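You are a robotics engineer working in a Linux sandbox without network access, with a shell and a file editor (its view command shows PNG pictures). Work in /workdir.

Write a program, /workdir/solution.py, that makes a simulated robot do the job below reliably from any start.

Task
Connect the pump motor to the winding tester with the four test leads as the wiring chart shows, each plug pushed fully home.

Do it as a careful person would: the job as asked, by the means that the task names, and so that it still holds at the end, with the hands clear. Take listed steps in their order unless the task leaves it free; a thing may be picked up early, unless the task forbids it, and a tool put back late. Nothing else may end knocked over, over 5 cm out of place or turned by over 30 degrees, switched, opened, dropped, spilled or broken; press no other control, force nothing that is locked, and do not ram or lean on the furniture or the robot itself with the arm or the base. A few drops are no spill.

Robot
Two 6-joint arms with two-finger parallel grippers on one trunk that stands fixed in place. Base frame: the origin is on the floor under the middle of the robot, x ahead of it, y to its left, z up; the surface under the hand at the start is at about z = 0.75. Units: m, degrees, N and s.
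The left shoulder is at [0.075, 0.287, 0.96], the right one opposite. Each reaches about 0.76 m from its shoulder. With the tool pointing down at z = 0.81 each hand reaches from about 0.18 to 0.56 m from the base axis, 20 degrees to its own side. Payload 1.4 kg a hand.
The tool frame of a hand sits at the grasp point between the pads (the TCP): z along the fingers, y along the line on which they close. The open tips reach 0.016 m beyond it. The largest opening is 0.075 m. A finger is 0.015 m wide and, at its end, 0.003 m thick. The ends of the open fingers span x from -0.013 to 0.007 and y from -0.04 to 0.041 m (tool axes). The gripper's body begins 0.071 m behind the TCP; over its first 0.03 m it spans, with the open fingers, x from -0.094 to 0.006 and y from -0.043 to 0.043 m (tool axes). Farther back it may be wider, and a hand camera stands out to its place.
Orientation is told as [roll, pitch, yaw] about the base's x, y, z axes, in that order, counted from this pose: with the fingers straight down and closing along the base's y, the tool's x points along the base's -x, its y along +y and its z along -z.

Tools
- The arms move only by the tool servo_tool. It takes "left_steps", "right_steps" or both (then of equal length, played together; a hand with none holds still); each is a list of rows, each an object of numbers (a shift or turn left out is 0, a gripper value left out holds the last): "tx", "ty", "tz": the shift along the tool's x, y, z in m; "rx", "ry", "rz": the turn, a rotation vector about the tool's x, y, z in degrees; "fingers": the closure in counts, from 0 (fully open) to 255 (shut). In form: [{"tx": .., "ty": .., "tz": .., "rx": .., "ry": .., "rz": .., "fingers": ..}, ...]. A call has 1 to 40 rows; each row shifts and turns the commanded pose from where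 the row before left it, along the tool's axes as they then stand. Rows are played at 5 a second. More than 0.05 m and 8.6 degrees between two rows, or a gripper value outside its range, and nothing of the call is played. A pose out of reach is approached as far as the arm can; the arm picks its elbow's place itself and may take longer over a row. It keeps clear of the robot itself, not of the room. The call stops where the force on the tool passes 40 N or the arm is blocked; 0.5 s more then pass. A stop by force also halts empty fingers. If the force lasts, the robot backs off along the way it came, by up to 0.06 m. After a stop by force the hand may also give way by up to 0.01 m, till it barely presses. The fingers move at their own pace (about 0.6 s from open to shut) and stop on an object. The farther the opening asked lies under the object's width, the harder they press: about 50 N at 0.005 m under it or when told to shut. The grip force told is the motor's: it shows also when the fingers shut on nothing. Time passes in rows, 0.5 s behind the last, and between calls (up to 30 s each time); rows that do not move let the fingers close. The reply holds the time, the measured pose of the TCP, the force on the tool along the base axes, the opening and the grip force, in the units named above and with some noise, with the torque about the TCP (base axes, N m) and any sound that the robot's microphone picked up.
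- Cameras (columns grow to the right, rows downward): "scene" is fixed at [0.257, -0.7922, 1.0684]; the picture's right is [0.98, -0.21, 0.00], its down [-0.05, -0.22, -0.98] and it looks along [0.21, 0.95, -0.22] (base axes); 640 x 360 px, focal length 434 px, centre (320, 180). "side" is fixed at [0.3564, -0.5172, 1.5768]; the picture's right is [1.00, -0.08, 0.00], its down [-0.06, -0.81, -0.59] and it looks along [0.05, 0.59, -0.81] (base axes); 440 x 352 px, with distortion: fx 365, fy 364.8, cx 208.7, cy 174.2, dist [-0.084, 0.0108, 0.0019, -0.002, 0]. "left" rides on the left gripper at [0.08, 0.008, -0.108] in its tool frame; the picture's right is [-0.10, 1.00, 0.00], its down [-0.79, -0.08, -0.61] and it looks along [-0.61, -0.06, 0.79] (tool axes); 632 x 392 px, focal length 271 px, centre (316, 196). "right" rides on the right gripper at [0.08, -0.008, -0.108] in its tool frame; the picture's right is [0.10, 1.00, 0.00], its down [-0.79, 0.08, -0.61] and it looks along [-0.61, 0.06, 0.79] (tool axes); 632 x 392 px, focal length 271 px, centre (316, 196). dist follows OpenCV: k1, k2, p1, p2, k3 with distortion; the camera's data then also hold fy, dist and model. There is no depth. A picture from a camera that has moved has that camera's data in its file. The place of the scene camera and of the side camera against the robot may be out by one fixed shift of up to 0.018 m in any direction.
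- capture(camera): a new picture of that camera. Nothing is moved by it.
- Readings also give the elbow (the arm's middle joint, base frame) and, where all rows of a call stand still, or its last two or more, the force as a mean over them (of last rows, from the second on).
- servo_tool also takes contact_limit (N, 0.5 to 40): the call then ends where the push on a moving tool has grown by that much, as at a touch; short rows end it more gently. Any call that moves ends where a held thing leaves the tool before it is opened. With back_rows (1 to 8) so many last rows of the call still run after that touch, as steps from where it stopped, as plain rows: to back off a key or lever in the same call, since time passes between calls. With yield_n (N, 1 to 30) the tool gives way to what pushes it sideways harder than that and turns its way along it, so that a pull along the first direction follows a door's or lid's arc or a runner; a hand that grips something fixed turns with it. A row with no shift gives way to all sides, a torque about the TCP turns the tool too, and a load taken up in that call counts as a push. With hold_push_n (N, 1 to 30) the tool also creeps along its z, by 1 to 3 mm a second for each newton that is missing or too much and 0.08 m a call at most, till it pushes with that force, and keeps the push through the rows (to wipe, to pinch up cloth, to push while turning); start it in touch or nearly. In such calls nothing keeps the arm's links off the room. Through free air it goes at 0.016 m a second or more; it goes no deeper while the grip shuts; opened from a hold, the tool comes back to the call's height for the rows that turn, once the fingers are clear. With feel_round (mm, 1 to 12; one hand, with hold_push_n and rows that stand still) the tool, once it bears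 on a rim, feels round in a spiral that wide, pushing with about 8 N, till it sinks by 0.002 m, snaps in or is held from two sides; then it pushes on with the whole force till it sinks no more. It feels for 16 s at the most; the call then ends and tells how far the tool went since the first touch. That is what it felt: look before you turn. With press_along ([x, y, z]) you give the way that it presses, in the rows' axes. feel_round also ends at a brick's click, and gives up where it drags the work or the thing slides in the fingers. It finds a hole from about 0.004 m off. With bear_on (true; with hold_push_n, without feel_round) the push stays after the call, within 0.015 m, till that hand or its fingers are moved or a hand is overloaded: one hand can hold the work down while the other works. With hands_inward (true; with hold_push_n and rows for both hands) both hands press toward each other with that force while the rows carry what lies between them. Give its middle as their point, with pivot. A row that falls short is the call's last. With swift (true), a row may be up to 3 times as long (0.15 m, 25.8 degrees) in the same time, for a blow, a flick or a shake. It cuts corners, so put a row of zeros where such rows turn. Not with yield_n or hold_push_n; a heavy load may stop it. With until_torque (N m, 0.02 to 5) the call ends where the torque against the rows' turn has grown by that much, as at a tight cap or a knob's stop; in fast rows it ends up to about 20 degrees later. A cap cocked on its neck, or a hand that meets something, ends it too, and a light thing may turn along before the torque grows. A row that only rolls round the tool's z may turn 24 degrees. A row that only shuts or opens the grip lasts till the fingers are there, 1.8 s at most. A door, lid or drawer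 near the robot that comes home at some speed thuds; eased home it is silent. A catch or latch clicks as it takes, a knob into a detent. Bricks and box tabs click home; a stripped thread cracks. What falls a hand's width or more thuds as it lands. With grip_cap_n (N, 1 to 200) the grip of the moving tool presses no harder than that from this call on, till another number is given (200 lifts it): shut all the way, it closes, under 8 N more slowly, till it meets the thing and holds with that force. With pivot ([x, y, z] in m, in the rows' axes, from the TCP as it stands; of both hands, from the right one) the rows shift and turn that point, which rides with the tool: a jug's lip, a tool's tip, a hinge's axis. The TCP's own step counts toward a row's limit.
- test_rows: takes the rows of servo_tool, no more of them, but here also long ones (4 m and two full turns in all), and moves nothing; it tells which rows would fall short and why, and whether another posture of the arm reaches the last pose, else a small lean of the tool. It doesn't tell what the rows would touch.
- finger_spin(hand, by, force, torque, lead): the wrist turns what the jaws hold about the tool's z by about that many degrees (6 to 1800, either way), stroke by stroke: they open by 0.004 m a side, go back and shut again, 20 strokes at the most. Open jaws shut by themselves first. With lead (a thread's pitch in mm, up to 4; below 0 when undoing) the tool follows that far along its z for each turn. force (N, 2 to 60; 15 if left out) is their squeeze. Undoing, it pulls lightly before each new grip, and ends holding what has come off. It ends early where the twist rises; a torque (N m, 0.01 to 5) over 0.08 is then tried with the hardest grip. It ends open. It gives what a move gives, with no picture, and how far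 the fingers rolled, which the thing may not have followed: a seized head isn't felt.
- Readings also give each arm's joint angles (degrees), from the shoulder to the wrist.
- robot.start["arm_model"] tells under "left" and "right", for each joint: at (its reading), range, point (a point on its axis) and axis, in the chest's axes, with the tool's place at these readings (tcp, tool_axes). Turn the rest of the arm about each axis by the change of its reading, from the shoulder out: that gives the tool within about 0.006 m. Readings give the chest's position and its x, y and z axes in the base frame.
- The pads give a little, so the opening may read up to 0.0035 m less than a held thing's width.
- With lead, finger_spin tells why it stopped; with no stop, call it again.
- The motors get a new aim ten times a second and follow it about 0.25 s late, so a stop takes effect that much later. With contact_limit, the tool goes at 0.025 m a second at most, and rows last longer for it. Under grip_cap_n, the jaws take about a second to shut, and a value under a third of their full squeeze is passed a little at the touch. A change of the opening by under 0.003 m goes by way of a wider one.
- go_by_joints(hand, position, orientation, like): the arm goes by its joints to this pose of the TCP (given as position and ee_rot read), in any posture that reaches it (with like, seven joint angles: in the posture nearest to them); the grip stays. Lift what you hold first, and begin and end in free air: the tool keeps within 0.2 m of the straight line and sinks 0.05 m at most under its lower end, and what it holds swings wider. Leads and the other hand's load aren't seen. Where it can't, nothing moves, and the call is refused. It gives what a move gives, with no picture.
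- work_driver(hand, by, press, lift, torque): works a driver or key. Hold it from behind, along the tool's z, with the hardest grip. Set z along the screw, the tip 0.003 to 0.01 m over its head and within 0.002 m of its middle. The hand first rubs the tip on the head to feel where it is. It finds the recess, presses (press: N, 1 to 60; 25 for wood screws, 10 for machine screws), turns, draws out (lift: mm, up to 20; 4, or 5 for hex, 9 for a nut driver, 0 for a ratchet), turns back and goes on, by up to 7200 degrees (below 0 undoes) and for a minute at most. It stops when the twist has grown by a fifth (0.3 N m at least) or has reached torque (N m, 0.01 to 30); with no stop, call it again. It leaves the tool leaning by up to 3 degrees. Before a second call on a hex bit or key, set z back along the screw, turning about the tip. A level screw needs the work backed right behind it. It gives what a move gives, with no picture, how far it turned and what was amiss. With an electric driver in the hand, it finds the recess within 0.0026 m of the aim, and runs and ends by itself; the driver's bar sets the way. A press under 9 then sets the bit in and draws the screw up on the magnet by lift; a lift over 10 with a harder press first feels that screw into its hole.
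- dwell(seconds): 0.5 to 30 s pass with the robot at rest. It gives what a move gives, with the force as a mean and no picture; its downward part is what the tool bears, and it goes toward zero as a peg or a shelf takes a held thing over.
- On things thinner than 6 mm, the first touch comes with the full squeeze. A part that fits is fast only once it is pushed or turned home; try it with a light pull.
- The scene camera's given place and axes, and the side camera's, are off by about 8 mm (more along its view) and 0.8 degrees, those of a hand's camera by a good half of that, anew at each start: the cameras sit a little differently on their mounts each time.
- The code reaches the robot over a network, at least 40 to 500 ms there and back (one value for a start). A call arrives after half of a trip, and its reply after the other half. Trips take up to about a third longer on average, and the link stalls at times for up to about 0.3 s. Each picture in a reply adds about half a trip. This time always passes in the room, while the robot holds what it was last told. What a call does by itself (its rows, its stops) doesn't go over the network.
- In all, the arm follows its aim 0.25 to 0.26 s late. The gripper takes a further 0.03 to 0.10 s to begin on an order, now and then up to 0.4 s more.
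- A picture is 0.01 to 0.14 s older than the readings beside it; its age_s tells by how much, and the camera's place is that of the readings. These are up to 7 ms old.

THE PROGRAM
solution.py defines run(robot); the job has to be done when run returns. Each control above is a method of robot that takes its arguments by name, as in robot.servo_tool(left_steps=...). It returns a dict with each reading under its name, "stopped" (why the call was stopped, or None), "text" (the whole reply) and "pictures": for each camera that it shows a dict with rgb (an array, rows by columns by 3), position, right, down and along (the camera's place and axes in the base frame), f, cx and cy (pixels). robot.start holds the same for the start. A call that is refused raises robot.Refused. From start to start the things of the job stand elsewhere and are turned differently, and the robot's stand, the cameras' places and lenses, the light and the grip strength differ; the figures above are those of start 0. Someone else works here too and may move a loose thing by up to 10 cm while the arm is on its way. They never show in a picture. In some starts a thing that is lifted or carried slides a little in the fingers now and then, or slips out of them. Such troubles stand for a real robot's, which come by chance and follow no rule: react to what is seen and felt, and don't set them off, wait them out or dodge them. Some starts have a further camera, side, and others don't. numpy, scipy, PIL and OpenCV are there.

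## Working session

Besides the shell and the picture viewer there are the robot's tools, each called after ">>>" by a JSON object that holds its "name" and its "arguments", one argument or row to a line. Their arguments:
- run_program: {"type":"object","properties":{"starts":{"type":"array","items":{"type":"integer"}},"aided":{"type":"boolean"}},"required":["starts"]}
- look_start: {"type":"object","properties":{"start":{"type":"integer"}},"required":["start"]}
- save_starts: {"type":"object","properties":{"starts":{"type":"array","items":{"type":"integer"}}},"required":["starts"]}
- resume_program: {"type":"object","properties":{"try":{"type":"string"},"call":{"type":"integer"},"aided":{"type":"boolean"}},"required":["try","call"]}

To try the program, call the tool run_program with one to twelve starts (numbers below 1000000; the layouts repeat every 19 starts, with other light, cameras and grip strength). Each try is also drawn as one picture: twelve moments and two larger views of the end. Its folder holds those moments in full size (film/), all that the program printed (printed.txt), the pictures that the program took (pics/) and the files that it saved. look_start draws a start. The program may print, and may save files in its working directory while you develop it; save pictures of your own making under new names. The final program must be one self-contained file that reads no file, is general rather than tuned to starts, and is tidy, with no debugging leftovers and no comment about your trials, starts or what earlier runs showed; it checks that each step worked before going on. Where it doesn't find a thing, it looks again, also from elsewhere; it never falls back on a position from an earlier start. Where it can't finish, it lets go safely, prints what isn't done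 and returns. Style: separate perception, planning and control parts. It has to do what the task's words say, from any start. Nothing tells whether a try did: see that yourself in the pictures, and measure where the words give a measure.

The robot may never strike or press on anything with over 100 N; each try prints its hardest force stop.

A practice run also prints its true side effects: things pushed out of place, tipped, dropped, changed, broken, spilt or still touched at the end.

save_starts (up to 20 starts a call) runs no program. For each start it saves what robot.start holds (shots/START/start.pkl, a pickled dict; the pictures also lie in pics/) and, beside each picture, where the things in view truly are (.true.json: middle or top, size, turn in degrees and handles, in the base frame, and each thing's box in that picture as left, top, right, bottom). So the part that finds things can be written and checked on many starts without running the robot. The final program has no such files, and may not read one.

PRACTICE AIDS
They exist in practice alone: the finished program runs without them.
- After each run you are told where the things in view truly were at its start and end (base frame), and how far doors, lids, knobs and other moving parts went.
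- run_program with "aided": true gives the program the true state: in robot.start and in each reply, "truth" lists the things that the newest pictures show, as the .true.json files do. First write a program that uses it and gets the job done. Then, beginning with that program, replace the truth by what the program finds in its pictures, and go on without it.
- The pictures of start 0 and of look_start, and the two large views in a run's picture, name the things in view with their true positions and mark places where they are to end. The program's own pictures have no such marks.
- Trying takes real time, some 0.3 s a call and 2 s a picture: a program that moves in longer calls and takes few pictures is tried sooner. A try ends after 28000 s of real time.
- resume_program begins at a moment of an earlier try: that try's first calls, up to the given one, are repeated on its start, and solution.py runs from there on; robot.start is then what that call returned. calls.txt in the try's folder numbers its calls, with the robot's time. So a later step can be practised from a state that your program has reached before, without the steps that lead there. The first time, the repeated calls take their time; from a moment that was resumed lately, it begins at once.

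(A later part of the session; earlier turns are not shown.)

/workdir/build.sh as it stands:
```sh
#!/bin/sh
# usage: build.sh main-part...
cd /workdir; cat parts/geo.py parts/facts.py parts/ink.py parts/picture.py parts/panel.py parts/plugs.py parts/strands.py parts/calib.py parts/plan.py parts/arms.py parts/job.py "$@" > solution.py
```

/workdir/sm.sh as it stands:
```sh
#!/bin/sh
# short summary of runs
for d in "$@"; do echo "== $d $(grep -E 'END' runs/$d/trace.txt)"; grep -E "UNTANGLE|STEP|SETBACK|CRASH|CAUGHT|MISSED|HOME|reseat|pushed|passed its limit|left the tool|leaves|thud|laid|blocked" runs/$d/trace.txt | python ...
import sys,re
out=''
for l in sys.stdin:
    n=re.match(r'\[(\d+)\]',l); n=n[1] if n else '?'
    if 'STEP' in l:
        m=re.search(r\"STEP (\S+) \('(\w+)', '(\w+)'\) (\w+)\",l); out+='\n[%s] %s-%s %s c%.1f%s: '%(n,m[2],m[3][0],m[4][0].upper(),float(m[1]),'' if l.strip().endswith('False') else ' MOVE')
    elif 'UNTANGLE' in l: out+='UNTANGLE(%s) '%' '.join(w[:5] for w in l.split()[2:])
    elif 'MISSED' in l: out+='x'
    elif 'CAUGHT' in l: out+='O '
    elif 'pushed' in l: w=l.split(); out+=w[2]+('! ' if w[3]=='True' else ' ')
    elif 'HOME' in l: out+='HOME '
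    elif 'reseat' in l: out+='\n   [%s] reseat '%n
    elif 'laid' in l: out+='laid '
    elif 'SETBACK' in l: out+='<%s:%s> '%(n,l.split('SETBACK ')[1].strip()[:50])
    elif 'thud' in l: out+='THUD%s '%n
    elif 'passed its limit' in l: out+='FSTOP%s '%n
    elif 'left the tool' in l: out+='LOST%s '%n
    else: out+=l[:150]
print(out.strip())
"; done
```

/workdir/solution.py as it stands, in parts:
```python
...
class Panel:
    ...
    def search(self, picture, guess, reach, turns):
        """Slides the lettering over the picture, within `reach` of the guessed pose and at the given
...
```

```bash
cd /workdir; cat parts/arms.py parts/facts.py parts/strands.py parts/debug.py parts/harness.py
```

```text
# ======================================================================================
# Control
# ======================================================================================

class Setback(Exception):
    """A step did not work; the job goes on from a fresh look."""


def reported_pose(reading, hand):
    rot = Rotation.from_euler("xyz", reading[hand + "_ee_rot"], degrees=True).as_matrix()
    return frame(rot @ np.diag([-1.0, 1.0, -1.0]), reading[hand + "_position"])


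def closure(gap):
    return float(np.clip(round(255 * (1 - gap / FULL_GAP)), 0, 255))


class Arms:
    """Moves the hands to calibrated poses and takes their cameras' pictures.

    Rows are relative, so a move that is reckoned from the measured pose makes up for what the soft
    joints have left short. A hand that bears on something is reckoned from its aim instead."""

    YIELD = np.array([0.18, 0.18, 0.18, 4.2, 4.2, 4.2])  # degrees for each N m on a joint
    FLEX = np.array([0.00015, 0.0, 0.00045])  # from a tool's reading to its place, for each N that it presses down

    def __init__(self, robot):
        self.robot, self.reading = robot, robot.start
        chest = np.array(robot.start["chest position"])
        self.kinematics = {hand: Kinematics(robot.start["arm_model"][hand], chest, SIDE[hand]) for hand in HANDS}
        mounts = {hand: inverse(reported_pose(robot.start, hand)) @ camera_pose(robot.start["pictures"][hand])
                  for hand in HANDS}
        self.calibration = Calibration(self.kinematics, mounts)
        self.room = Room(self.calibration)
        self.aims = {}
        self.snaps = 0

    def joints(self, hand):
        return self.kinematics[hand].solve(reported_pose(self.reading, hand))[0]

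    def tool(self, hand):
        return self.calibration.tool(hand, self.joints(hand))

    def gap(self, hand):
        return float(self.reading[hand + "_finger_gap"])

    def state(self, hand):
        return self.joints(hand), self.gap(hand)

    def play(self, rows, **options):
        """Plays rows for one or both hands; tells whether they ran to their end."""
        count = max(map(len, rows.values()))
        for first in range(0, count, 40):
            steps = {hand + "_steps": (own + [{"tx": 0.0}] * count)[first:min(first + 40, count)]
                     for hand, own in rows.items()}
            self.reading = self.robot.servo_tool(**steps, **options)
            self.snaps += "snap" in str(self.reading.get("heard"))
            if self.reading["stopped"]:
                self.aims.clear()
                return False
        return True

    def follow(self, paths, gap=None, bearing=False, **options):
        """Leads hands through joint readings, the fingers going to `gap`; tells whether nothing stopped them."""
        rows = {}
        for hand, path in paths.items():
            start = [self.joints(hand)]
            if hand in self.aims:
                aim = self.aims.pop(hand)
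                start = np.linspace(aim, path[0], 2 + int(np.abs(path[0] - aim).max() / 3))[:-1]
            poses = self.kinematics[hand].forward(np.vstack([start, path]))
            steps = untwist(inverse(poses[:-1]) @ poses[1:]) * np.r_[[1.0] * 3, [180 / np.pi] * 3]
            rows[hand] = [dict(zip(("tx", "ty", "tz", "rx", "ry", "rz"), map(float, step.round(7)))) for step in steps]
            if gap is not None:
                rows[hand][0]["fingers"] = closure(gap)
            if bearing:
                self.aims[hand] = path[-1]
        return self.play(rows, **options)

    def line(self, hand, goal, step=0.02, **options):
        """Moves the tool straight to a pose; tells whether nothing stopped it."""
        path, margin = self.calibration.joints(hand, straight_line(self.tool(hand), goal, step, 6.0))
        if margin.min() < -3.0:
            raise Setback("a pose is out of reach")
        return self.follow({hand: path}, **options)

    def nudge(self, hand, shift):
        """Shifts the tool straight, as far as the arm can."""
        tool = self.tool(hand)
        path, margin = self.calibration.joints(hand, straight_line(tool, shifted(tool, shift), 0.015))
        path = path[np.minimum.accumulate(margin) > -3.0]
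        return len(path) > 0 and self.follow({hand: path})

    def settle(self, hand, goal, within=np.inf):
        """Moves straight to a pose in free air, then sideways until the tool is `within` this of it."""
        moved = self.line(hand, goal)
        for _ in range(2):
            short = (goal - self.tool(hand))[:3, 3] * [1, 1, 0]
            if moved and np.linalg.norm(short) > within:
                moved = self.nudge(hand, short)
        if not moved:
            raise Setback("the hand was stopped")

    def lower(self, hand, goal, beyond):
        """Feels its way down to a pose and so far beyond, and tells how far over that pose the hand has
        stayed. The joints' friction can feel like a touch, so a stop that comes early is tried again."""
        for _ in range(3):
            before = self.tool(hand)[2, 3]
            arrived = self.line(hand, shifted(goal, -beyond * Z), 0.005, bearing=True, contact_limit=14)
            height = self.tool(hand)[2, 3]
            if arrived or height < goal[2, 3] - 0.001 or height > before - 0.001:
                break
        return height - goal[2, 3]

    def push(self, hand, tool, point, force):
        """Presses straight down with a point of the tool while it stays in this pose: each joint is aimed
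        as far beyond its place as it yields to that force. Tells whether nothing stopped the hand."""
        q = self.calibration.joints(hand, tool)[0]
        reported, points, axes = self.kinematics[hand].chain(q)
        torques = np.cross(axes, apply(reported, point) - points) @ (-force * Z)
        self.aims.setdefault(hand, self.joints(hand))
        return self.follow({hand: [q + self.YIELD * torques] * 3}, bearing=True)

    def way(self, hand, goal, step, carrying):
        """Joint readings along a clear route to a pose."""
        target, margin = self.calibration.joints(hand, goal)
        waypoints = margin > -2 and self.room.route(hand, self.joints(hand), target, self.gap(hand),
                                                    self.state(OTHER[hand]), carrying)
        if not waypoints:
            raise Setback("there is no clear way")
        path = []
        for a, b in zip([self.joints(hand)] + waypoints, waypoints):
            poses = self.kinematics[hand].forward(np.linspace(a, b, 21))
            speed = 20 * untwist(inverse(poses[:-1]) @ poses[1:])
            count = max(np.linalg.norm(speed[:, :3], axis=1).max() / step,
                        np.linalg.norm(speed[:, 3:], axis=1).max() / np.radians(min(8.0, 260 * step)))
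            path += list(np.linspace(a, b, 2 + int(count))[1:])
        return path

    def travel(self, goals, gap=None, carrying=False):
        """Moves one or both hands to poses along clear routes, opening the fingers to `gap`."""
        paths = {hand: self.way(hand, goal, 0.025 if carrying else 0.04, carrying) for hand, goal in goals.items()
                 if np.abs(self.tool(hand) - goal)[:3, 3].max() > 0.01 or np.abs(self.tool(hand) - goal).max() > 0.06
                 or gap is not None and abs(self.gap(hand) - gap) > 0.003}
        if paths and not self.follow(paths, gap):
            raise Setback("the hand was stopped on its way")
        if any(np.linalg.norm((self.tool(hand) - goal)[:3, 3]) > 0.02 for hand, goal in goals.items()):
            raise Setback("the hand fell short")

    def grip(self, hand, gap, **options):
        for _ in range(2):
            if self.play({hand: [{"fingers": closure(gap)}]}, **options):
                break

    def held_width(self, hand):
        """The width of what is between the shut fingers."""
        if self.reading[hand + "_finger_force"] < 15:
            self.grip(hand, 0.0)
        return self.gap(hand)

    def look(self, hand):
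        data = self.robot.capture(camera=hand)["pictures"][hand]
        picture = Picture(data, self.tool(hand) @ self.calibration.mount(hand))
        picture.cover([apply(self.tool(hand), hull) for hull in hand_hulls(self.gap(hand))], 3)
        picture.cover([apply(self.tool(OTHER[hand]), hull) for hull in hand_hulls(self.gap(OTHER[hand]))], 4)
        return picture


# ======================================================================================
# The job and the things it is done with
# ======================================================================================

TABLE = 0.75
BENCH = np.array([[0.18, -0.75], [0.62, 0.75]])  # the corners (x, y) between which loose leads are looked for
SOCKETS = {"motor": ("Z2", "PE", "U1", "U2"), "tester": ("MAIN", "AUX", "COM", "EARTH")}
SOCKET_Y = (0.06, 0.02, -0.02, -0.06)
WIRING = {"red": {"motor": "U1", "tester": "MAIN"}, "blue": {"motor": "Z2", "tester": "AUX"},
          "yellow": {"motor": "U2", "tester": "COM"}, "green": {"motor": "PE", "tester": "EARTH"}}
HUES = {"red": (340, 375), "yellow": (36, 62), "green": (115, 168), "blue": (212, 245)}
PLATE_HEIGHT = {"motor": 0.0478, "tester": 0.054}
SEAT = 0.0006  # from a plate to the face of a plug that is home
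PROUD = 0.0013  # a plug that stands higher than that is not home

# A plug's frame lies in the middle of its body's front face, with z along the pin.
PIN, BODY, RELIEF = 0.013, 0.033, 0.010
LYING = TABLE + 0.0065

# Sections of a finger in the tool's frame: z, back x, front x, thickness.
FINGER = np.array([[0.0165, -0.003, 0.006, 0.003], [0.010, -0.013, 0.006, 0.004], [-0.013, -0.031, 0.006, 0.0065],
                   [-0.050, -0.060, 0.008, 0.022], [-0.071, -0.094, 0.008, 0.022]])
FINGERTIP = np.array([0.0058, 0.0015, 0.016])
FULL_GAP = 0.075
PAD_END = np.array([[x, y, 0.016] for x in (-0.013, 0.0065) for y in (-0.017, 0.017)])


def finger_sections(gap):
    """The corners of both fingers' sections, indexed by finger, section and corner."""
    return np.array([[[[x, side * (gap / 2 + y), z] for x in (back, front) for y in (0, thickness)]
                      for z, back, front, thickness in FINGER] for side in (-1, 1)])


def hand_hulls(gap):
    """Convex pieces of a gripper in the tool's frame."""
    pieces = [finger[part].reshape(-1, 3) for finger in finger_sections(gap) for part in (np.s_[:3], np.s_[2:])]
    return pieces + [box_corners((-0.094, -0.05, -0.10), (0.008, 0.05, -0.062))]


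# Boxes (low and high corner) in the frame of each device's plate, and in the base frame.
DEVICE_BOXES = {
    "motor": [((-0.041, -0.09, -0.1), (0.024, 0.09, 0.0)), ((-0.068, -0.112, -0.1), (0.1, 0.112, -0.041)),
              ((0.026, -0.105, -0.1), (0.095, 0.1, 0.03))],
    "tester": [((-0.046, -0.096, -0.1), (0.068, 0.096, 0.0)), ((-0.04, -0.115, -0.1), (0.06, 0.115, -0.047)),
               ((0.028, -0.096, -0.1), (0.068, 0.096, 0.038))]}
CHART_BOX = ((0.1, -1.0, -0.1), (1.0, 1.0, 0.4))
STAND_BOX = ((-0.3, -0.5, 0.0), (0.165, 0.5, 0.865))


def ridge_of(mask):
    """The pixels along the middle of a mask's shapes, and each pixel's distance from their edge."""
    inward = cv2.distanceTransform(mask.astype(np.uint8), cv2.DIST_L2, 5)
    return mask & (inward > cv2.dilate(inward, np.ones((3, 3))) - 0.3), inward


def find_strands(pictures, colour):
    """Points in space along a lead, as far as three or more pictures agree on them, and its radius at each."""
    heights = TABLE + np.arange(0.002, 0.15, 0.002)
    ridges = [ridge_of(picture.masks[colour] & picture.free) for picture in pictures]
    nearness = [0.8 * np.exp(-(ndimage.distance_transform_edt(inward == 0) / 2) ** 2)
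                + 0.2 * np.exp(-(ndimage.distance_transform_edt(~ridge) / 3) ** 2) for ridge, inward in ridges]
    found = [np.zeros((0, 5))]
    for index, (picture, (ridge, inward)) in enumerate(zip(pictures, ridges)):
        pixels = np.argwhere(ridge)[:20000]
        if len(pixels) > 10:
            points = picture.on_level(pixels[:, None, ::-1], heights[:, None])
            support = sum(other.sample(near, points) for other, near in zip(pictures, nearness) if other is not picture)
            support = ndimage.gaussian_filter1d(support, 1.0, axis=1) - 2 * (heights - TABLE)
            points = points[np.arange(len(pixels)), support.argmax(1)]
            radii = (inward[ridge][:20000] - 0.5) * ((points - picture.pose[:3, 3]) @ picture.pose[:3, 2]) / picture.f
            found.append(np.c_[points, radii, np.full(len(points), index)][support.max(1) > 1.3])
    found = np.vstack(found)
    found = found[on_bench(found[:, :2])]
    tree, strands = cKDTree(found[:, :3]), []
    for first in np.unique(np.round(found[:, :3] / 0.003), axis=0, return_index=True)[1]:
        near = found[tree.query_ball_point(found[first, :3], 0.004)]
        if len(set(near[:, 4])) >= 3:
            strands.append(np.median(near[:, :4], 0))
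    return np.reshape(strands, (-1, 4))


def direction_at(strands, point):
    """The way a lead runs at one of its points, toward the side on which less of it lies; None if unclear."""
    offsets = strands[:, :3] - point
    distances = np.linalg.norm(offsets, axis=1)
    near = offsets[distances < 0.011]
    _, spread, axes = np.linalg.svd(near - near.mean(0))
    if len(near) < 6 or spread[0] < 2.2 * spread[1]:
        return None
    return axes[0] * (-1 if offsets[(0.04 < distances) & (distances < 0.09)].sum(0) @ axes[0] > 0 else 1)


def is_crossed(pictures, plug, socket):
    """Whether a cable passes between a socket and the face of the plug that hovers over it."""
    offsets = 0.001 * np.mgrid[-8:9, -8:9, 2:18].reshape(3, -1).T
    places = socket + offsets[None, np.linalg.norm(offsets[:, :2], axis=1) < 0.0085]
    shown = [picture.free & ~grow(picture.silhouette([apply(plug, hull) for hull in PLUG_HULLS]), 2) for picture in pictures]
    return any(np.all([picture.sample(picture.masks[colour] & own, places) > 0.5
                       for picture, own in zip(pictures, shown)], 0).sum() > 15 for colour in WIRING)


import pickle, time, traceback
np.set_printoptions(precision=4, suppress=True, linewidth=220)
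DBG = {"n": 0, "log": None, "calls": [], "img": 0, "t0": time.time()}


def trace(*a):
    if DBG["log"] is None: DBG["log"] = open("trace.txt", "w")
    print("[%d]" % DBG["n"], *[np.round(v, 4) if isinstance(v, float) else str(v).replace("\n", "") for v in a], file=DBG["log"], flush=True)


def overlay(pictures, plug):
    ims = []
    for p in pictures:
        c = np.clip(p.project(plug_middle(plug)), [70, 70], p.size - 70).astype(int)
        im = p.rgb.copy(); im[~p.free] = im[~p.free] * 0.85 + [25, 0, 25]
        im = cv2.resize(im[c[1] - 70:c[1] + 70, c[0] - 70:c[0] + 70], None, fx=3, fy=3, interpolation=cv2.INTER_CUBIC)
        for hull in PLUG_HULLS[:2] + [prism(0.002, 8, PIN, 0)]:
            uv = (p.project(apply(plug, hull)) - c + 70) * 3 + 1
            cv2.polylines(im, [cv2.convexHull(np.int32(uv * 8))], True, (255, 0, 255), 1, cv2.LINE_8, 3)
        ims.append(im)
    DBG["img"] += 1
    cv2.imwrite("ov_%03d_%d.jpg" % (DBG["n"], DBG["img"]), np.clip(np.hstack(ims)[..., ::-1], 0, 255).astype(np.uint8))


def debug_locate(job):
    try: job.locate()
    except Setback as s: trace("locate failed", s)


class Spy:
    def __init__(s, robot):
        s.robot = robot; s.start = robot.start; s.Refused = robot.Refused
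        DBG["calls"].append(("start", {}, {k: v for k, v in robot.start.items()}))

    def __getattr__(s, name):
        def call(**k):
            r = getattr(s.robot, name)(**k); DBG["n"] += 1
            DBG["calls"].append((name, k, {a: ({c: {x: y for x, y in p.items() if x != "rgb"} for c, p in v.items()} if a == "pictures" else v) for a, v in r.items()}))
            if name == "servo_tool":
                hs = [h for h in HANDS if h + "_steps" in k]
                extra = [l for l in r["text"].split("\n") if not l.startswith(("left", "right", "chest", "clock", "stopped"))]
                trace("  servo", hs, len(k[hs[0] + "_steps"]), {a: b for a, b in k.items() if "steps" not in a and a != "press_along"} or "", "t", r["clock"], [(r[h + "_position"], r[h + "_wrist_force"], r[h + "_finger_gap"]) for h in hs], (r["stopped"] or "")[:100], extra or "")
            elif "truth" in r:
                now = {(t["name"][0], tuple(t["centre"]), t["yaw"], t["tilt"]) for t in r["truth"] if t["name"].endswith("plug")}
                trace("  capture", k["camera"], sorted(now - DBG.setdefault("seen", set()))); DBG["seen"] |= now
            else:
                trace("  " + name, k)
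            return r
        return call


plain_run = run


def run(robot):
    robot = Spy(robot)
    try:
        plain_run(robot)
    except Exception:
        trace("CRASH", traceback.format_exc()); print("CRASH")
    finally:
        trace("END", time.time() - DBG["t0"], time.process_time())
        pickle.dump(DBG["calls"], open("calls.pkl", "wb"))


def resumed(robot, run, hand=None, end=None):
    C = pickle.load(open(f'/workdir/runs/{run}/calls.pkl', 'rb'))
    class R: start = C[0][2]
    J = Job(R)
    J.arms.robot = Spy(robot); J.arms.reading = robot.start
    line = [l for l in open(f'/workdir/runs/{run}/trace.txt') if 'survey' in l][0]
    d = eval('[' + line.split('survey ')[1].split("} [")[0].rstrip().rstrip('}').replace('} {', '},{').replace('array', 'np.array') + '}]')
    J.calibration.places, J.calibration.arms = d
    if hand:
        J.hold = Hold(hand, end, USUAL_HOLD)
    return J


def base_rows(arms, hand, shifts):
    rot = reported_pose(arms.reading, hand)[:3, :3]
    return [dict(zip(("tx", "ty", "tz"), map(float, rot.T @ np.array(s, float) / 1000))) for s in shifts]


def run(robot):
    try:
        experiment(robot)
    except Exception:
        trace("CRASH", traceback.format_exc()); print("CRASH", traceback.format_exc())
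    finally:
        pickle.dump(DBG["calls"], open("calls.pkl", "wb"))
```

```bash
cd /workdir; cat parts/plugs.py parts/picture.py; cat ok.py tr.sh t46.py t51.py
```

```text
def prism(radius, sides, front, back):
    ring = heading(np.arange(sides) * 360.0 / sides) * radius
    return np.vstack([ring + Z * front, ring + Z * back])


PLUG_HULLS = [prism(0.0075, 6, 0.0, -BODY), prism(0.004, 8, -BODY, -BODY - RELIEF)]

# How far a plug may be from a guess, along and about its axes through a pivot behind its face;
# how much of its length is matched; and the largest miss that counts at first.
Freedom = namedtuple("Freedom", "spread pivot length gate")
LOOSE = Freedom([0.01, 0.0015, 0.01, 0.04, 0.3, 0.15], BODY / 2, BODY + RELIEF, 0.008)
HELD = Freedom([0.001, 0.003, 0.003, 0.02, 0.015, 0.02], 0.026, 0.018, 0.003)
STANDING = Freedom([0.0008, 0.0008, 0.006, 0.05, 0.05, 0.3], BODY / 2, BODY + RELIEF, 0.006)


def lying_plug(face, degrees):
    """The pose of a plug that lies on one of its flats with its pin pointing this way; its y is up."""
    along = heading(degrees)
    return frame(np.stack([np.cross(Z, along), Z + 0 * along, along], -1), face)


def standing_plug(face, toward):
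    """The pose of a plug with its pin down, as fingers that point `toward` hold it."""
    return frame(np.array([np.cross(heading(toward), Z), -heading(toward), -Z]).T, face)


def between_fingers(in_hand):
    """A plug's pose in the tool's frame, rolled about its pin so that its x lies the way the fingers close."""
    pin = in_hand[:3, 2]
    up = unit(np.cross(pin, Y * np.sign(in_hand[1, 0])))
    return frame(np.stack([np.cross(up, pin), up, pin], -1), in_hand[:3, 3])


def is_plug(width):
    """Whether fingers that stand this far apart hold a plug's body."""
    return 0.0105 < width < 0.0168


def plug_middle(plug):
    return plug[..., :3, 3] - plug[..., :3, 2] * BODY / 2


class Outline:
    """The edge of one colour in a picture, around the first `length` of a plug that is expected there.
    Parts as thin as a cable are left out."""

    def __init__(self, picture, colour, plug, length=BODY + RELIEF):
        glare = picture.tints[colour] & picture.silhouette([apply(plug, prism(0.005, 8, -0.004, -BODY))])
        self.picture, self.mask = picture, picture.masks[colour] | glare
        self.scale = picture.pixels_per_metre(plug_middle(plug))
        self.unknown = ~picture.free | grow(np.any([m for c, m in picture.masks.items() if c != colour], 0), 2)
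        self.unknown[[0, -1]] = self.unknown[:, [0, -1]] = True
        core = ~grow(~(self.mask | self.unknown), 0.003 * self.scale)
        self.thick = self.mask & grow(core, 0.0042 * self.scale)
        near = self.thick & picture.silhouette([apply(plug, prism(0.02, 8, 0.012, -BODY - RELIEF))])
        slope = -np.dstack(np.gradient(blur(self.mask.astype(np.float32), 1.5))[::-1])
        points, normals, cut = [], [], []
        for du, dv in ((1, 0), (-1, 0), (0, 1), (0, -1)):
            v, u = np.nonzero((near & ~np.roll(self.mask, (-dv, -du), (0, 1)))[1:-1, 1:-1])
            v, u = v + 1, u + 1
            points.append(np.c_[u + du / 2, v + dv / 2])
            normals.append(slope[v, u] + slope[v + dv, u + du] + [1e-3 * du, 1e-3 * dv])
            cut.append(self.unknown[v + dv, u + du])
        face, rear = picture.project(apply(plug, [0 * Z, -length * Z]))
        front = (np.vstack(points) - rear) @ (face - rear) > 0
        self.points, self.normals = np.vstack(points)[front], unit(np.vstack(normals))[front]
        self.cut = np.concatenate(cut)[front]

    def misses(self, plug, swell, shift):
        """How far (m) each edge point lies outside the plug's silhouette, which is swollen and shifted by
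        so many pixels. Where something may hide the rest of the plug, lying inside is no miss."""
        distances = []
        for hull in PLUG_HULLS:
            pixels = self.picture.project(apply(plug, hull)) + shift
            corners = pixels[cv2.convexHull(pixels.astype(np.float32), returnPoints=False)[:, 0]]
            edges = np.roll(corners, -1, 0) - corners
            outward = unit(edges[:, ::-1] * [1, -1] + 1e-9)
            beyond = self.points @ outward.T - np.sum(corners * outward, 1)
            facing = (self.normals @ outward.T > -0.5) | self.cut[:, None]
            distances.append(np.where(facing, beyond, -1e3).max(1))
        miss = (np.min(distances, 0) - swell) / self.scale
        return np.where(self.cut, np.maximum(miss, 0), miss)

    def agreement(self, plug):
        """The visible share of the plug's body, and how well the colour fills it and no more (at best 1)."""
        body = self.picture.silhouette([apply(plug, prism(0.0066, 12, -0.0005, -BODY))])
        whole = 2 * 0.0066 * BODY * self.scale ** 2
        inside = body & (self.mask | ~self.unknown)
        around = self.picture.silhouette([apply(plug, prism(0.012, 12, 0.005, -BODY + 0.004))])
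        around &= ~grow(self.picture.silhouette([apply(plug, PLUG_HULLS[0])]), 1 + 0.001 * self.scale) & ~self.unknown
        fill = (self.mask & inside).sum() / max(inside.sum(), 1)
        spill = (self.thick & around).sum() / max(around.sum(), 1)
        return inside.sum() / max(body.sum(), 0.4 * whole), fill - spill


def fit_plug(pictures, colour, guess, freedom):
    """Fits the plug's silhouette to its colour in the pictures, each of which may be a little out.
    Returns its pose and the agreement with each picture."""
    outlines = [Outline(picture, colour, guess, freedom.length) for picture in pictures]
    spread = np.concatenate([freedom.spread] + [[0.5, 0.0004 * o.scale, 0.0004 * o.scale] for o in outlines])
    pivot = frame(np.eye(3), -freedom.pivot * Z)

    def pose(x):
        return guess @ pivot @ twist(x[:6]) @ inverse(pivot)

    def misses(x):
        found = np.concatenate([outline.misses(pose(x), own[0], own[1:])
                                for outline, own in zip(outlines, x[6:].reshape(-1, 3))])
        return np.r_[x / spread, found / 0.0012], np.r_[np.ones(len(x)), 1 / (1 + (found / gate) ** 2) ** 2]

    x = np.zeros(len(spread))
    for gate in np.geomspace(freedom.gate, 0.001, 4):
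        x = robust_fit(misses, x, np.r_[[1e-5] * 3, [1e-3] * 3, [0.01] * 3 * len(outlines)], rounds=3)
    return pose(x), np.array([outline.agreement(pose(x)) for outline in outlines])


def fit_held_plug(pictures, colour, guess, width):
    """Fits a plug that is gripped over its flats or over its corners."""
    return fit_plug(pictures, colour, guess @ frame(turn(Z, 30.0 if width < 0.0129 else 0.0), 0 * Z), HELD)


def on_bench(places):
    return ((BENCH[0] < places) & (places < BENCH[1])).all(-1)


def find_plugs(picture, colour, low, high):
    """The plugs of this colour that lie on the table between two corners (x, y), each with a score."""
    cell = 0.0015
    x, y = np.meshgrid(np.arange(low[0], high[0], cell), np.arange(low[1], high[1], cell), indexing="ij")
    table = np.dstack([x, y, np.full_like(x, LYING)])
    mask = picture.sample(picture.masks[colour], table)
    metal = picture.sample((picture.saturation < 0.45) & picture.free, table)
    thick = np.argwhere(ndimage.distance_transform_edt(mask > 0.5) * cell > 0.0052)[:4000]
    turns = np.arange(0, 360, 10)

    def mean(image, along, across):
        offsets = np.array([[a, b, 0.0] for a in along for b in across]) / cell
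        at = thick[:, None, None] + np.einsum("tij,nj->tni", turn(Z, turns), offsets)[..., :2]
        return ndimage.map_coordinates(image, np.moveaxis(at, -1, 0), order=0).mean(-1)

    score = (mean(mask, (-0.014, -0.007, 0.007, 0.014), (-0.0045, 0.0045))
             - 0.7 * mean(mask, (0.022, 0.027), (-0.004, 0, 0.004))
             - 0.5 * mean(mask, (-0.023, -0.01, 0.01), (-0.012, 0.012))
             + 0.3 * mean(mask, (-0.021, -0.025, -0.03), (0,))
             + 0.3 * mean(metal, (0.021, 0.024, 0.027), (0,)))
    found = []
    while score.size and score.max() > 0.85:
        i, t = np.unravel_index(score.argmax(), score.shape)
        guess = lying_plug(table[tuple(thick[i])] + heading(turns[t]) * BODY / 2, turns[t])
        plug, [(visible, agreement)] = fit_plug([picture], colour, guess, LOOSE)
        if visible > 0.6 and agreement > 0.75:
            found.append((plug, visible * agreement * score[i, t]))
        offset = (thick - thick[i]) * cell @ turn(Z, turns[t])[:2, :2]
        score[(np.abs(offset) < [0.026, 0.011]).all(1)] = 0
    return found


def find_cables(picture, colour, plugs):
    """Places (x, y) on the table that show this colour, apart from these plugs."""
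    hidden = grow(picture.silhouette([apply(plug, hull) for plug in plugs for hull in PLUG_HULLS]), 2)
    places = picture.on_level(np.argwhere(picture.masks[colour] & ~hidden)[:, ::-1], TABLE + 0.003)[:, :2]
    return np.unique(np.round(places[on_bench(places)] / 0.003), axis=0) * 0.003


def find_covers(picture):
    """Pairs of colours of which the second passes over the first, cutting its picture in two."""
    pieces = {}
    for colour, mask in picture.masks.items():
        labels = ndimage.label(mask, np.ones((3, 3)))[0]
        pieces[colour] = labels * (np.bincount(labels.ravel())[labels] >= 25)
    covers = set()
    for under, over in itertools.permutations(pieces, 2):
        meeting = pieces[under] * grow(pieces[over] > 0, 4)
        spots, count = ndimage.label(grow(meeting > 0, 12))
        for spot in range(1, count + 1):
            inside = (spots == spot) & (meeting > 0)
            place = picture.on_level(np.argwhere(inside).mean(0)[::-1], TABLE)
            if np.ptp(meeting[inside]) and on_bench(place[:2]) and picture.pixels_per_metre(place) > 650:
                covers.add((under, over))
    return covers


# ======================================================================================
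# Perception
# ======================================================================================

def blur(image, sigma):
    return cv2.GaussianBlur(image, (0, 0), sigma).reshape(image.shape)


def grow(mask, radius):
    size = 2 * int(round(radius)) + 1
    return cv2.dilate(mask.astype(np.uint8), cv2.getStructuringElement(cv2.MORPH_ELLIPSE, (size, size))) > 0


def camera_pose(data):
    axes = np.array([data["right"], data["down"], data["along"]], float).T
    return frame(Rotation.from_matrix(axes).as_matrix(), data["position"])


class Picture:
    """A pinhole picture with the best known pose of its camera."""

    def __init__(self, data, pose):
        self.rgb = np.asarray(data["rgb"], np.float32)
        self.pose = pose
        self.f = float(data["f"])
        self.centre = np.array([data["cx"], data["cy"]]) - 0.5
        self.size = np.array(self.rgb.shape[1::-1])
        self.free = np.ones(self.rgb.shape[:2], bool)
        hue, self.saturation, self.value = cv2.split(cv2.cvtColor(blur(self.rgb, 0.7) / 255, cv2.COLOR_RGB2HSV))
        self.tints = {colour: (self.saturation > 0.08) & ((hue - low) % 360 < high - low)
                      for colour, (low, high) in HUES.items()}
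        self.masks = {colour: tint & (self.saturation > 0.42) & (self.value > 0.08) for colour, tint in self.tints.items()}
        self.masks["blue"] &= ~grow(self.masks["red"], 2)

    def pixels(self, in_camera):
        return in_camera[..., :2] / np.maximum(in_camera[..., 2:], 1e-3) * self.f + self.centre

    def project(self, points):
        return self.pixels((np.asarray(points) - self.pose[:3, 3]) @ self.pose[:3, :3])

    def rays(self, pixels):
        """Directions in the camera's frame, of unit depth."""
        flat = (np.asarray(pixels, float) - self.centre) / self.f
        return np.concatenate([flat, np.ones(flat.shape[:-1] + (1,))], -1)

    def on_level(self, pixels, height):
        rays = self.rays(pixels) @ self.pose[:3, :3].T
        return self.pose[:3, 3] + rays * (height - self.pose[2, 3]) / np.minimum(rays[..., 2:], -1e-3)

    def pixels_per_metre(self, point):
        return self.f / max((point - self.pose[:3, 3]) @ self.pose[:3, 2], 0.02)

    def sample(self, image, points):
        """The image's values at a grid of points; 0 outside the picture."""
        uv = self.project(points).astype(np.float32)
        return cv2.remap(image.astype(np.float32), uv[..., 0], uv[..., 1], cv2.INTER_LINEAR)

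    def silhouette(self, hulls):
        mask = np.zeros(self.free.shape, np.uint8)
        for points in hulls:
            if ((points - self.pose[:3, 3]) @ self.pose[:3, 2]).max() > 0.02:
                corners = np.int32(np.clip(self.project(points), -8000, 8000) * 8)
                cv2.fillConvexPoly(mask, cv2.convexHull(corners), 1, shift=3)
        return mask > 0

    def cover(self, hulls, margin):
        """Marks what these convex things may hide."""
        self.free &= ~grow(self.silhouette(hulls), margin)

    def anchor(self, known, in_camera, information):
        """Corrects the camera's pose by a thing of known pose that was measured in the picture."""
        expected = inverse(self.pose) @ known
        prior = np.diag(1 / np.array([0.003, 0.003, 0.003, 0.01, 0.01, 0.01]) ** 2)
        change = np.linalg.solve(information + prior, information @ untwist(inverse(expected) @ in_camera))
        self.pose = known @ inverse(expected @ twist(change))


def find_fingertips(pictures, mount):
    """The open fingers' tips, as points of the tool's frame and rays of its camera. The fingers are
    the grey shapes that stay in place while the background changes."""
    picture = pictures[0]
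    vivid = np.minimum(np.max([p.saturation * p.value / (p.value + 0.04) for p in pictures], 0), 0.45)
    found = []
    for side, sections in zip((-1, 1), finger_sections(FULL_GAP)):
        tip = (FINGERTIP + [0, FULL_GAP / 2, 0]) * [1, side, 1]
        expected = picture.pixels(apply(inverse(mount), tip))
        corners = picture.pixels(apply(inverse(mount), sections[:3].reshape(-1, 3))) - expected + [16, 10]
        wedge = np.zeros((36, 33), np.uint8)
        cv2.fillConvexPoly(wedge, cv2.convexHull(np.int32(corners * 8)), 255, cv2.LINE_AA, 3)
        left, top = np.maximum(expected - [56, 50], 0).astype(int)
        score = cv2.matchTemplate(vivid[top:top + 116, left:left + 113], -wedge.astype(np.float32), cv2.TM_CCOEFF_NORMED)
        score = cv2.resize(score, None, fx=5, fy=5, interpolation=cv2.INTER_CUBIC)
        if score.max() < 0.75:
            return None
        at = (np.array(np.unravel_index(score.argmax(), score.shape))[::-1] - 2) / 5
        found.append((tip, picture.rays(at + [left + 16, top + 10])))
    return tuple(map(np.array, zip(*found)))
"""true end state of runs: plugs that are not seated"""
import sys,glob,pickle,numpy as np
for run in sorted(sum((glob.glob(f'runs/{p}*') for p in sys.argv[1:]),[])):
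    try: C=pickle.load(open(run+'/calls.pkl','rb'))
    except Exception as e: print(run,'no calls'); continue
    last={}
    for n,(name,k,r) in enumerate(C):
        for t in r.get('truth',[]):
            if t['name'].endswith('plug'): last.setdefault(t['name'],[]).append((n,t))
    bad=[]
    for name,ts in last.items():
        n=ts[-1][0]; cur=[t for m,t in ts if m==n]
        for t in cur:
            z=t['centre'][2]
            if t['tilt']>5 or not (0.8075<z<0.8095 or 0.8155<z<0.8175): bad.append((name[:3],n,t['centre'],t['tilt']))
    print(run[5:],'L%d'%(int(run.split('start')[1])%19),len(C),bad or 'ok',open(run+'/printed.txt').read().count('Not done') or '')
#!/bin/sh
# trace excerpt: tr.sh RUN FROM TO [colour letter]
awk -F'[][]' -v a=$2 -v b=$3 '$2>=a && $2<=b' runs/$1/trace.txt | grep -vE "anchor|loose [^${4:-a-z}]" | python3 -c "
import sys,re
c='$4'
for l in sys.stdin:
    if 'capture' in l:
        t=[x for x in re.findall(r\"\('(\w)', \(([^)]*)\), ([-\d.]+), (\d+)\)\",l) if not c or x[0]==c]
        if t: print(l.split(']')[0]+'] truth',*['%s(%s) tilt %s'%(x[0],x[1],x[3]) for x in t])
    else: print(re.sub(r'(\.\d{3})\d+',r'\1',re.sub(r' +',' ',l.rstrip()))[:230])
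"
"""montage of overlays nearest at or after given calls"""
import cv2,glob,sys,pk,numpy as np
ims=[]
for a in sys.argv[2:]:
    r,n=a.split(':'); r=glob.glob(f'runs/{sys.argv[1]}_start{r}')[0]
    fs=sorted((int(f.split('ov_')[1].split('_')[0]),f) for f in glob.glob(r+'/ov_*.jpg')); k,f=[x for x in fs if x[0]>=int(n)][0]; ims.append(pk.label(pk.rgb(f),f"{r.split('start')[1]}:{k}"))
w=max(i.shape[1] for i in ims); ims=[np.pad(i,((0,0),(0,w-i.shape[1]),(0,0))) for i in ims]
im=pk.tile(ims,3 if w>500 else 5); pk.show(cv2.resize(im,None,fx=0.75,fy=0.75,interpolation=cv2.INTER_AREA))
import pk,glob,sys,cv2,numpy as np
ims=[]
for a in sys.argv[2:]:
    r,n=a.split(':'); run=glob.glob(f'runs/{sys.argv[1]}_start{r}')[0].split('/')[1]; C,F=pk.load(run)
    n=min(k for k in F if k>=int(n)); ims.append(pk.label(pk.rgb(F[n]),f'{r}:{n} {C[n][1]["camera"]}'))
pk.show(pk.tile(ims,3))
```

```bash
cd /workdir; ./build.sh parts/debug.py; python3 -m pyflakes solution.py 2>/dev/null | head; python3 -c "import solution"; sed -i 's/UNTANGLE|STEP|SETBACK/UNTANGLE|FETCH|SWEEP|PULLED|STEP|SETBACK/' sm.sh; python3 - <<'E'
s=open('/workdir/sm.sh').read()
s=s.replace("    elif 'MISSED' in l","    elif 'FETCH' in l:\n        m=re.search(r\\\"FETCH (\\S+) \\('(\\w+)', '(\\w+)'\\) (\\w+)\\\",l); out+='\\n[%s] FETCH %s-%s %s c%.1f: '%(n,m[2],m[3][0],m[4][0].upper(),float(m[1]))\n    elif 'SWEEP' in l: out+='SWEEP%s '%n\n    elif 'PULLED' in l: out+='PULLED%s '%n\n    elif 'MISSED' in l",1)
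open('/workdir/sm.sh','w').write(s)
E
./sm.sh 016_start124 | head -5; df -h /workdir | tail -1; du -sh runs
```

```text
== 016_start124 [336] END 1500.5278 111.049
[23] red-m L c0.4: 11 O 17! HOME 
[59] red-t L c3.0: 11 O 17! HOME 
[94] yellow-m L c0.0: 11 O 17! HOME UNTANGLE(blue green right 0.326 10.00) 
[127] green-t R c0.3: 
/dev/vda        252G  4.5G   77G   6% /
2.8G	runs
```

>>> {"name": "run_program", "arguments": {
  "starts": [124,131,138,139,140,160],
  "aided": true
}}

```text
start 124: the program ran to its end; ended at 719 s after 488 calls; force stops 0; side effects: none; picture: runs/017_start124/film.png
truly, at the start (base frame, m): red test lead middle [0.35, 0.187, 0.753]; red test plug middle [0.315, 0.025, 0.756], turned 176.0 degrees; red test plug middle [0.359, 0.022, 0.756], turned 176.0 degrees; blue test lead middle [0.379, -0.371, 0.754]; blue test plug middle [0.371, -0.21, 0.757], turned -6.0 degrees; blue test plug middle [0.41, -0.205, 0.757], turned -12.0 degrees; yellow test lead middle [0.405, 0.056, 0.753]; yellow test plug middle [0.324, -0.083, 0.756], turned 148.0 degrees; yellow test plug middle [0.361, -0.107, 0.756], turned 148.0 degrees; green test lead middle [0.388, -0.275, 0.753]; green test plug middle [0.427, -0.116, 0.756], turned -16.0 degrees; green test plug middle [0.469, -0.129, 0.756], turned -18.0 degrees
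truly, at the end (base frame, m): red test lead middle [0.55, -0.034, 0.811]; red test plug middle [0.552, 0.08, 0.808], turned 91.0 degrees; red test plug middle [0.559, -0.14, 0.816], turned -146.0 degrees; blue test lead middle [0.543, -0.047, 0.851]; blue test plug middle [0.559, -0.18, 0.816], turned -29.0 degrees; blue test plug middle [0.552, 0.16, 0.808], turned -6.0 degrees; yellow test lead middle [0.594, -0.07, 0.853]; yellow test plug middle [0.552, 0.04, 0.808], turned 120.0 degrees; yellow test plug middle [0.559, -0.22, 0.816], turned -90.0 degrees; green test lead middle [0.531, -0.095, 0.831]; green test plug middle [0.552, 0.12, 0.808], turned 90.0 degrees; green test plug middle [0.559, -0.26, 0.816], turned 47.0 degrees

start 131: the program ran to its end; ended at 1307 s after 739 calls; force stops 1, the hardest at 47 N; side effects: none; picture: runs/017_start131/film.png
truly, at the start (base frame, m): red test lead middle [0.393, 0.163, 0.753]; red test plug middle [0.318, 0.016, 0.756], turned 161.0 degrees; red test plug middle [0.359, 0.001, 0.756], turned 161.0 degrees; blue test lead middle [0.277, -0.339, 0.744]; blue test plug middle [0.327, -0.182, 0.756], turned -26.0 degrees; blue test plug middle [0.367, -0.201, 0.756], turned -26.0 degrees; yellow test lead middle [0.35, 0.083, 0.753]; yellow test plug middle [0.315, -0.074, 0.756], turned 173.0 degrees; yellow test plug middle [0.358, -0.079, 0.756], turned 173.0 degrees; green test lead middle [0.417, -0.233, 0.753]; green test plug middle [0.405, -0.066, 0.756], turned -15.0 degrees; green test plug middle [0.447, -0.077, 0.756], turned -15.0 degrees
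truly, at the end (base frame, m): red test lead middle [0.601, -0.049, 0.832]; red test plug middle [0.552, 0.08, 0.808], turned -1.0 degrees; red test plug middle [0.559, -0.14, 0.816], turned 2.0 degrees; blue test lead middle [0.55, -0.047, 0.839]; blue test plug middle [0.552, 0.16, 0.808], turned 154.0 degrees; blue test plug middle [0.559, -0.18, 0.816], turned 86.0 degrees; yellow test lead middle [0.538, -0.067, 0.826]; yellow test plug middle [0.552, 0.04, 0.808], turned -72.0 degrees; yellow test plug middle [0.559, -0.22, 0.816], turned 126.0 degrees; green test lead middle [0.55, -0.09, 0.834]; green test plug middle [0.559, -0.26, 0.816], turned 91.0 degrees; green test plug middle [0.552, 0.12, 0.808], turned 90.0 degrees

start 138: the program ran to its end; ended at 1093 s after 638 calls; force stops 0; side effects: none; picture: runs/017_start138/film.png
truly, at the start (base frame, m): red test lead middle [0.357, 0.303, 0.753]; red test plug middle [0.31, 0.143, 0.756], turned 171.0 degrees; red test plug middle [0.351, 0.139, 0.756], turned 175.0 degrees; blue test lead middle [0.444, -0.227, 0.753]; blue test plug middle [0.427, -0.063, 0.756], turned -2.0 degrees; blue test plug middle [0.471, -0.064, 0.756], turned -2.0 degrees; yellow test lead middle [0.389, 0.269, 0.754]; yellow test plug middle [0.394, 0.103, 0.756], turned -171.0 degrees; yellow test plug middle [0.437, 0.111, 0.756], turned -169.0 degrees; green test lead middle [0.422, -0.156, 0.753]; green test plug middle [0.4, 0.008, 0.756], turned -1.0 degrees; green test plug middle [0.444, 0.008, 0.756], turned -1.0 degrees
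truly, at the end (base frame, m): red test lead middle [0.543, 0.141, 0.821]; red test plug middle [0.552, 0.23, 0.808], turned 80.0 degrees; red test plug middle [0.559, 0.01, 0.816], turned 90.0 degrees; blue test lead middle [0.527, 0.111, 0.821]; blue test plug middle [0.552, 0.31, 0.808], turned 118.0 degrees; blue test plug middle [0.559, -0.03, 0.816], turned 88.0 degrees; yellow test lead middle [0.536, 0.099, 0.823]; yellow test plug middle [0.559, -0.07, 0.816], turned 3.0 degrees; yellow test plug middle [0.552, 0.19, 0.808], turned 110.0 degrees; green test lead middle [0.532, 0.05, 0.83]; green test plug middle [0.552, 0.27, 0.809], turned -115.0 degrees; green test plug middle [0.559, -0.11, 0.816], turned 30.0 degrees

start 139: the program ran to its end; ended at 534 s after 351 calls; force stops 0; side effects: none; picture: runs/017_start139/film.png
truly, at the start (base frame, m): red test lead middle [0.345, 0.127, 0.753]; red test plug middle [0.277, -0.022, 0.756], turned 162.0 degrees; red test plug middle [0.316, -0.034, 0.756], turned 177.0 degrees; blue test lead middle [0.273, -0.284, 0.752]; blue test plug middle [0.265, -0.119, 0.756], turned -5.0 degrees; blue test plug middle [0.309, -0.123, 0.756], turned -5.0 degrees; yellow test lead middle [0.392, 0.12, 0.753]; yellow test plug middle [0.363, -0.043, 0.756], turned 174.0 degrees; yellow test plug middle [0.406, -0.044, 0.756], turned 177.0 degrees; green test lead middle [0.38, -0.302, 0.753]; green test plug middle [0.363, -0.137, 0.756], turned -2.0 degrees; green test plug middle [0.407, -0.138, 0.756], turned -2.0 degrees
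truly, at the end (base frame, m): red test lead middle [0.472, -0.021, 0.823]; red test plug middle [0.502, 0.08, 0.808], turned -29.0 degrees; red test plug middle [0.509, -0.14, 0.816], turned -89.0 degrees; blue test lead middle [0.479, -0.037, 0.83]; blue test plug middle [0.502, 0.16, 0.808], turned 152.0 degrees; blue test plug middle [0.509, -0.18, 0.816], turned 89.0 degrees; yellow test lead middle [0.457, -0.091, 0.804]; yellow test plug middle [0.509, -0.22, 0.817], turned -47.0 degrees; yellow test plug middle [0.502, 0.04, 0.808], turned 91.0 degrees; green test lead middle [0.487, -0.088, 0.849]; green test plug middle [0.509, -0.26, 0.816], turned 88.0 degrees; green test plug middle [0.502, 0.12, 0.808], turned 90.0 degrees

start 140: the program ran to its end; ended at 702 s after 493 calls; force stops 0; side effects: none; picture: runs/017_start140/film.png
truly, at the start (base frame, m): red test lead middle [0.329, 0.217, 0.752]; red test plug middle [0.315, 0.052, 0.756], turned -177.0 degrees; red test plug middle [0.359, 0.055, 0.756], turned -177.0 degrees; blue test lead middle [0.376, -0.286, 0.753]; blue test plug middle [0.323, -0.13, 0.756], turned 11.0 degrees; blue test plug middle [0.366, -0.121, 0.756], turned 11.0 degrees; yellow test lead middle [0.425, 0.322, 0.753]; yellow test plug middle [0.39, 0.16, 0.756], turned 175.0 degrees; yellow test plug middle [0.433, 0.156, 0.756], turned 175.0 degrees; green test lead middle [0.466, -0.114, 0.753]; green test plug middle [0.44, 0.034, 0.756], turned 24.0 degrees; green test plug middle [0.48, 0.052, 0.756], turned 24.0 degrees
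truly, at the end (base frame, m): red test lead middle [0.532, 0.101, 0.813]; red test plug middle [0.559, -0.04, 0.816], turned 30.0 degrees; red test plug middle [0.552, 0.18, 0.808], turned 96.0 degrees; blue test lead middle [0.554, 0.051, 0.835]; blue test plug middle [0.559, -0.08, 0.816], turned 92.0 degrees; blue test plug middle [0.552, 0.26, 0.808], turned 150.0 degrees; yellow test lead middle [0.52, 0.035, 0.813]; yellow test plug middle [0.552, 0.14, 0.808], turned 91.0 degrees; yellow test plug middle [0.559, -0.12, 0.816], turned 151.0 degrees; green test lead middle [0.541, 0.01, 0.85]; green test plug middle [0.552, 0.22, 0.808], turned 57.0 degrees; green test plug middle [0.559, -0.16, 0.816], turned 91.0 degrees

start 160: the program ran to its end; ended at 900 s after 493 calls; force stops 0; side effects: none; picture: runs/017_start160/film.png
truly, at the start (base frame, m): red test lead middle [0.329, 0.122, 0.754]; red test plug middle [0.266, -0.03, 0.756], turned 171.0 degrees; red test plug middle [0.309, -0.043, 0.756], turned 164.0 degrees; blue test lead middle [0.31, -0.278, 0.753]; blue test plug middle [0.262, -0.12, 0.756], turned 8.0 degrees; blue test plug middle [0.306, -0.113, 0.756], turned 8.0 degrees; yellow test lead middle [0.296, 0.125, 0.753]; yellow test plug middle [0.367, -0.024, 0.757], turned -144.0 degrees; yellow test plug middle [0.41, 0.003, 0.757], turned -146.0 degrees; green test lead middle [0.333, -0.405, 0.753]; green test plug middle [0.357, -0.241, 0.757], turned -15.0 degrees; green test plug middle [0.399, -0.254, 0.756], turned -16.0 degrees
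truly, at the end (base frame, m): red test lead middle [0.527, -0.037, 0.825]; red test plug middle [0.502, 0.08, 0.808], turned -31.0 degrees; red test plug middle [0.509, -0.14, 0.816], turned 111.0 degrees; blue test lead middle [0.516, -0.017, 0.84]; blue test plug middle [0.509, -0.18, 0.816], turned 116.0 degrees; blue test plug middle [0.502, 0.16, 0.808], turned 28.0 degrees; yellow test lead middle [0.523, -0.115, 0.843]; yellow test plug middle [0.502, 0.04, 0.808], turned 60.0 degrees; yellow test plug middle [0.509, -0.22, 0.816], turned 104.0 degrees; green test lead middle [0.497, -0.11, 0.84]; green test plug middle [0.509, -0.26, 0.816], turned 89.0 degrees; green test plug middle [0.502, 0.12, 0.808], turned 121.0 degrees
```

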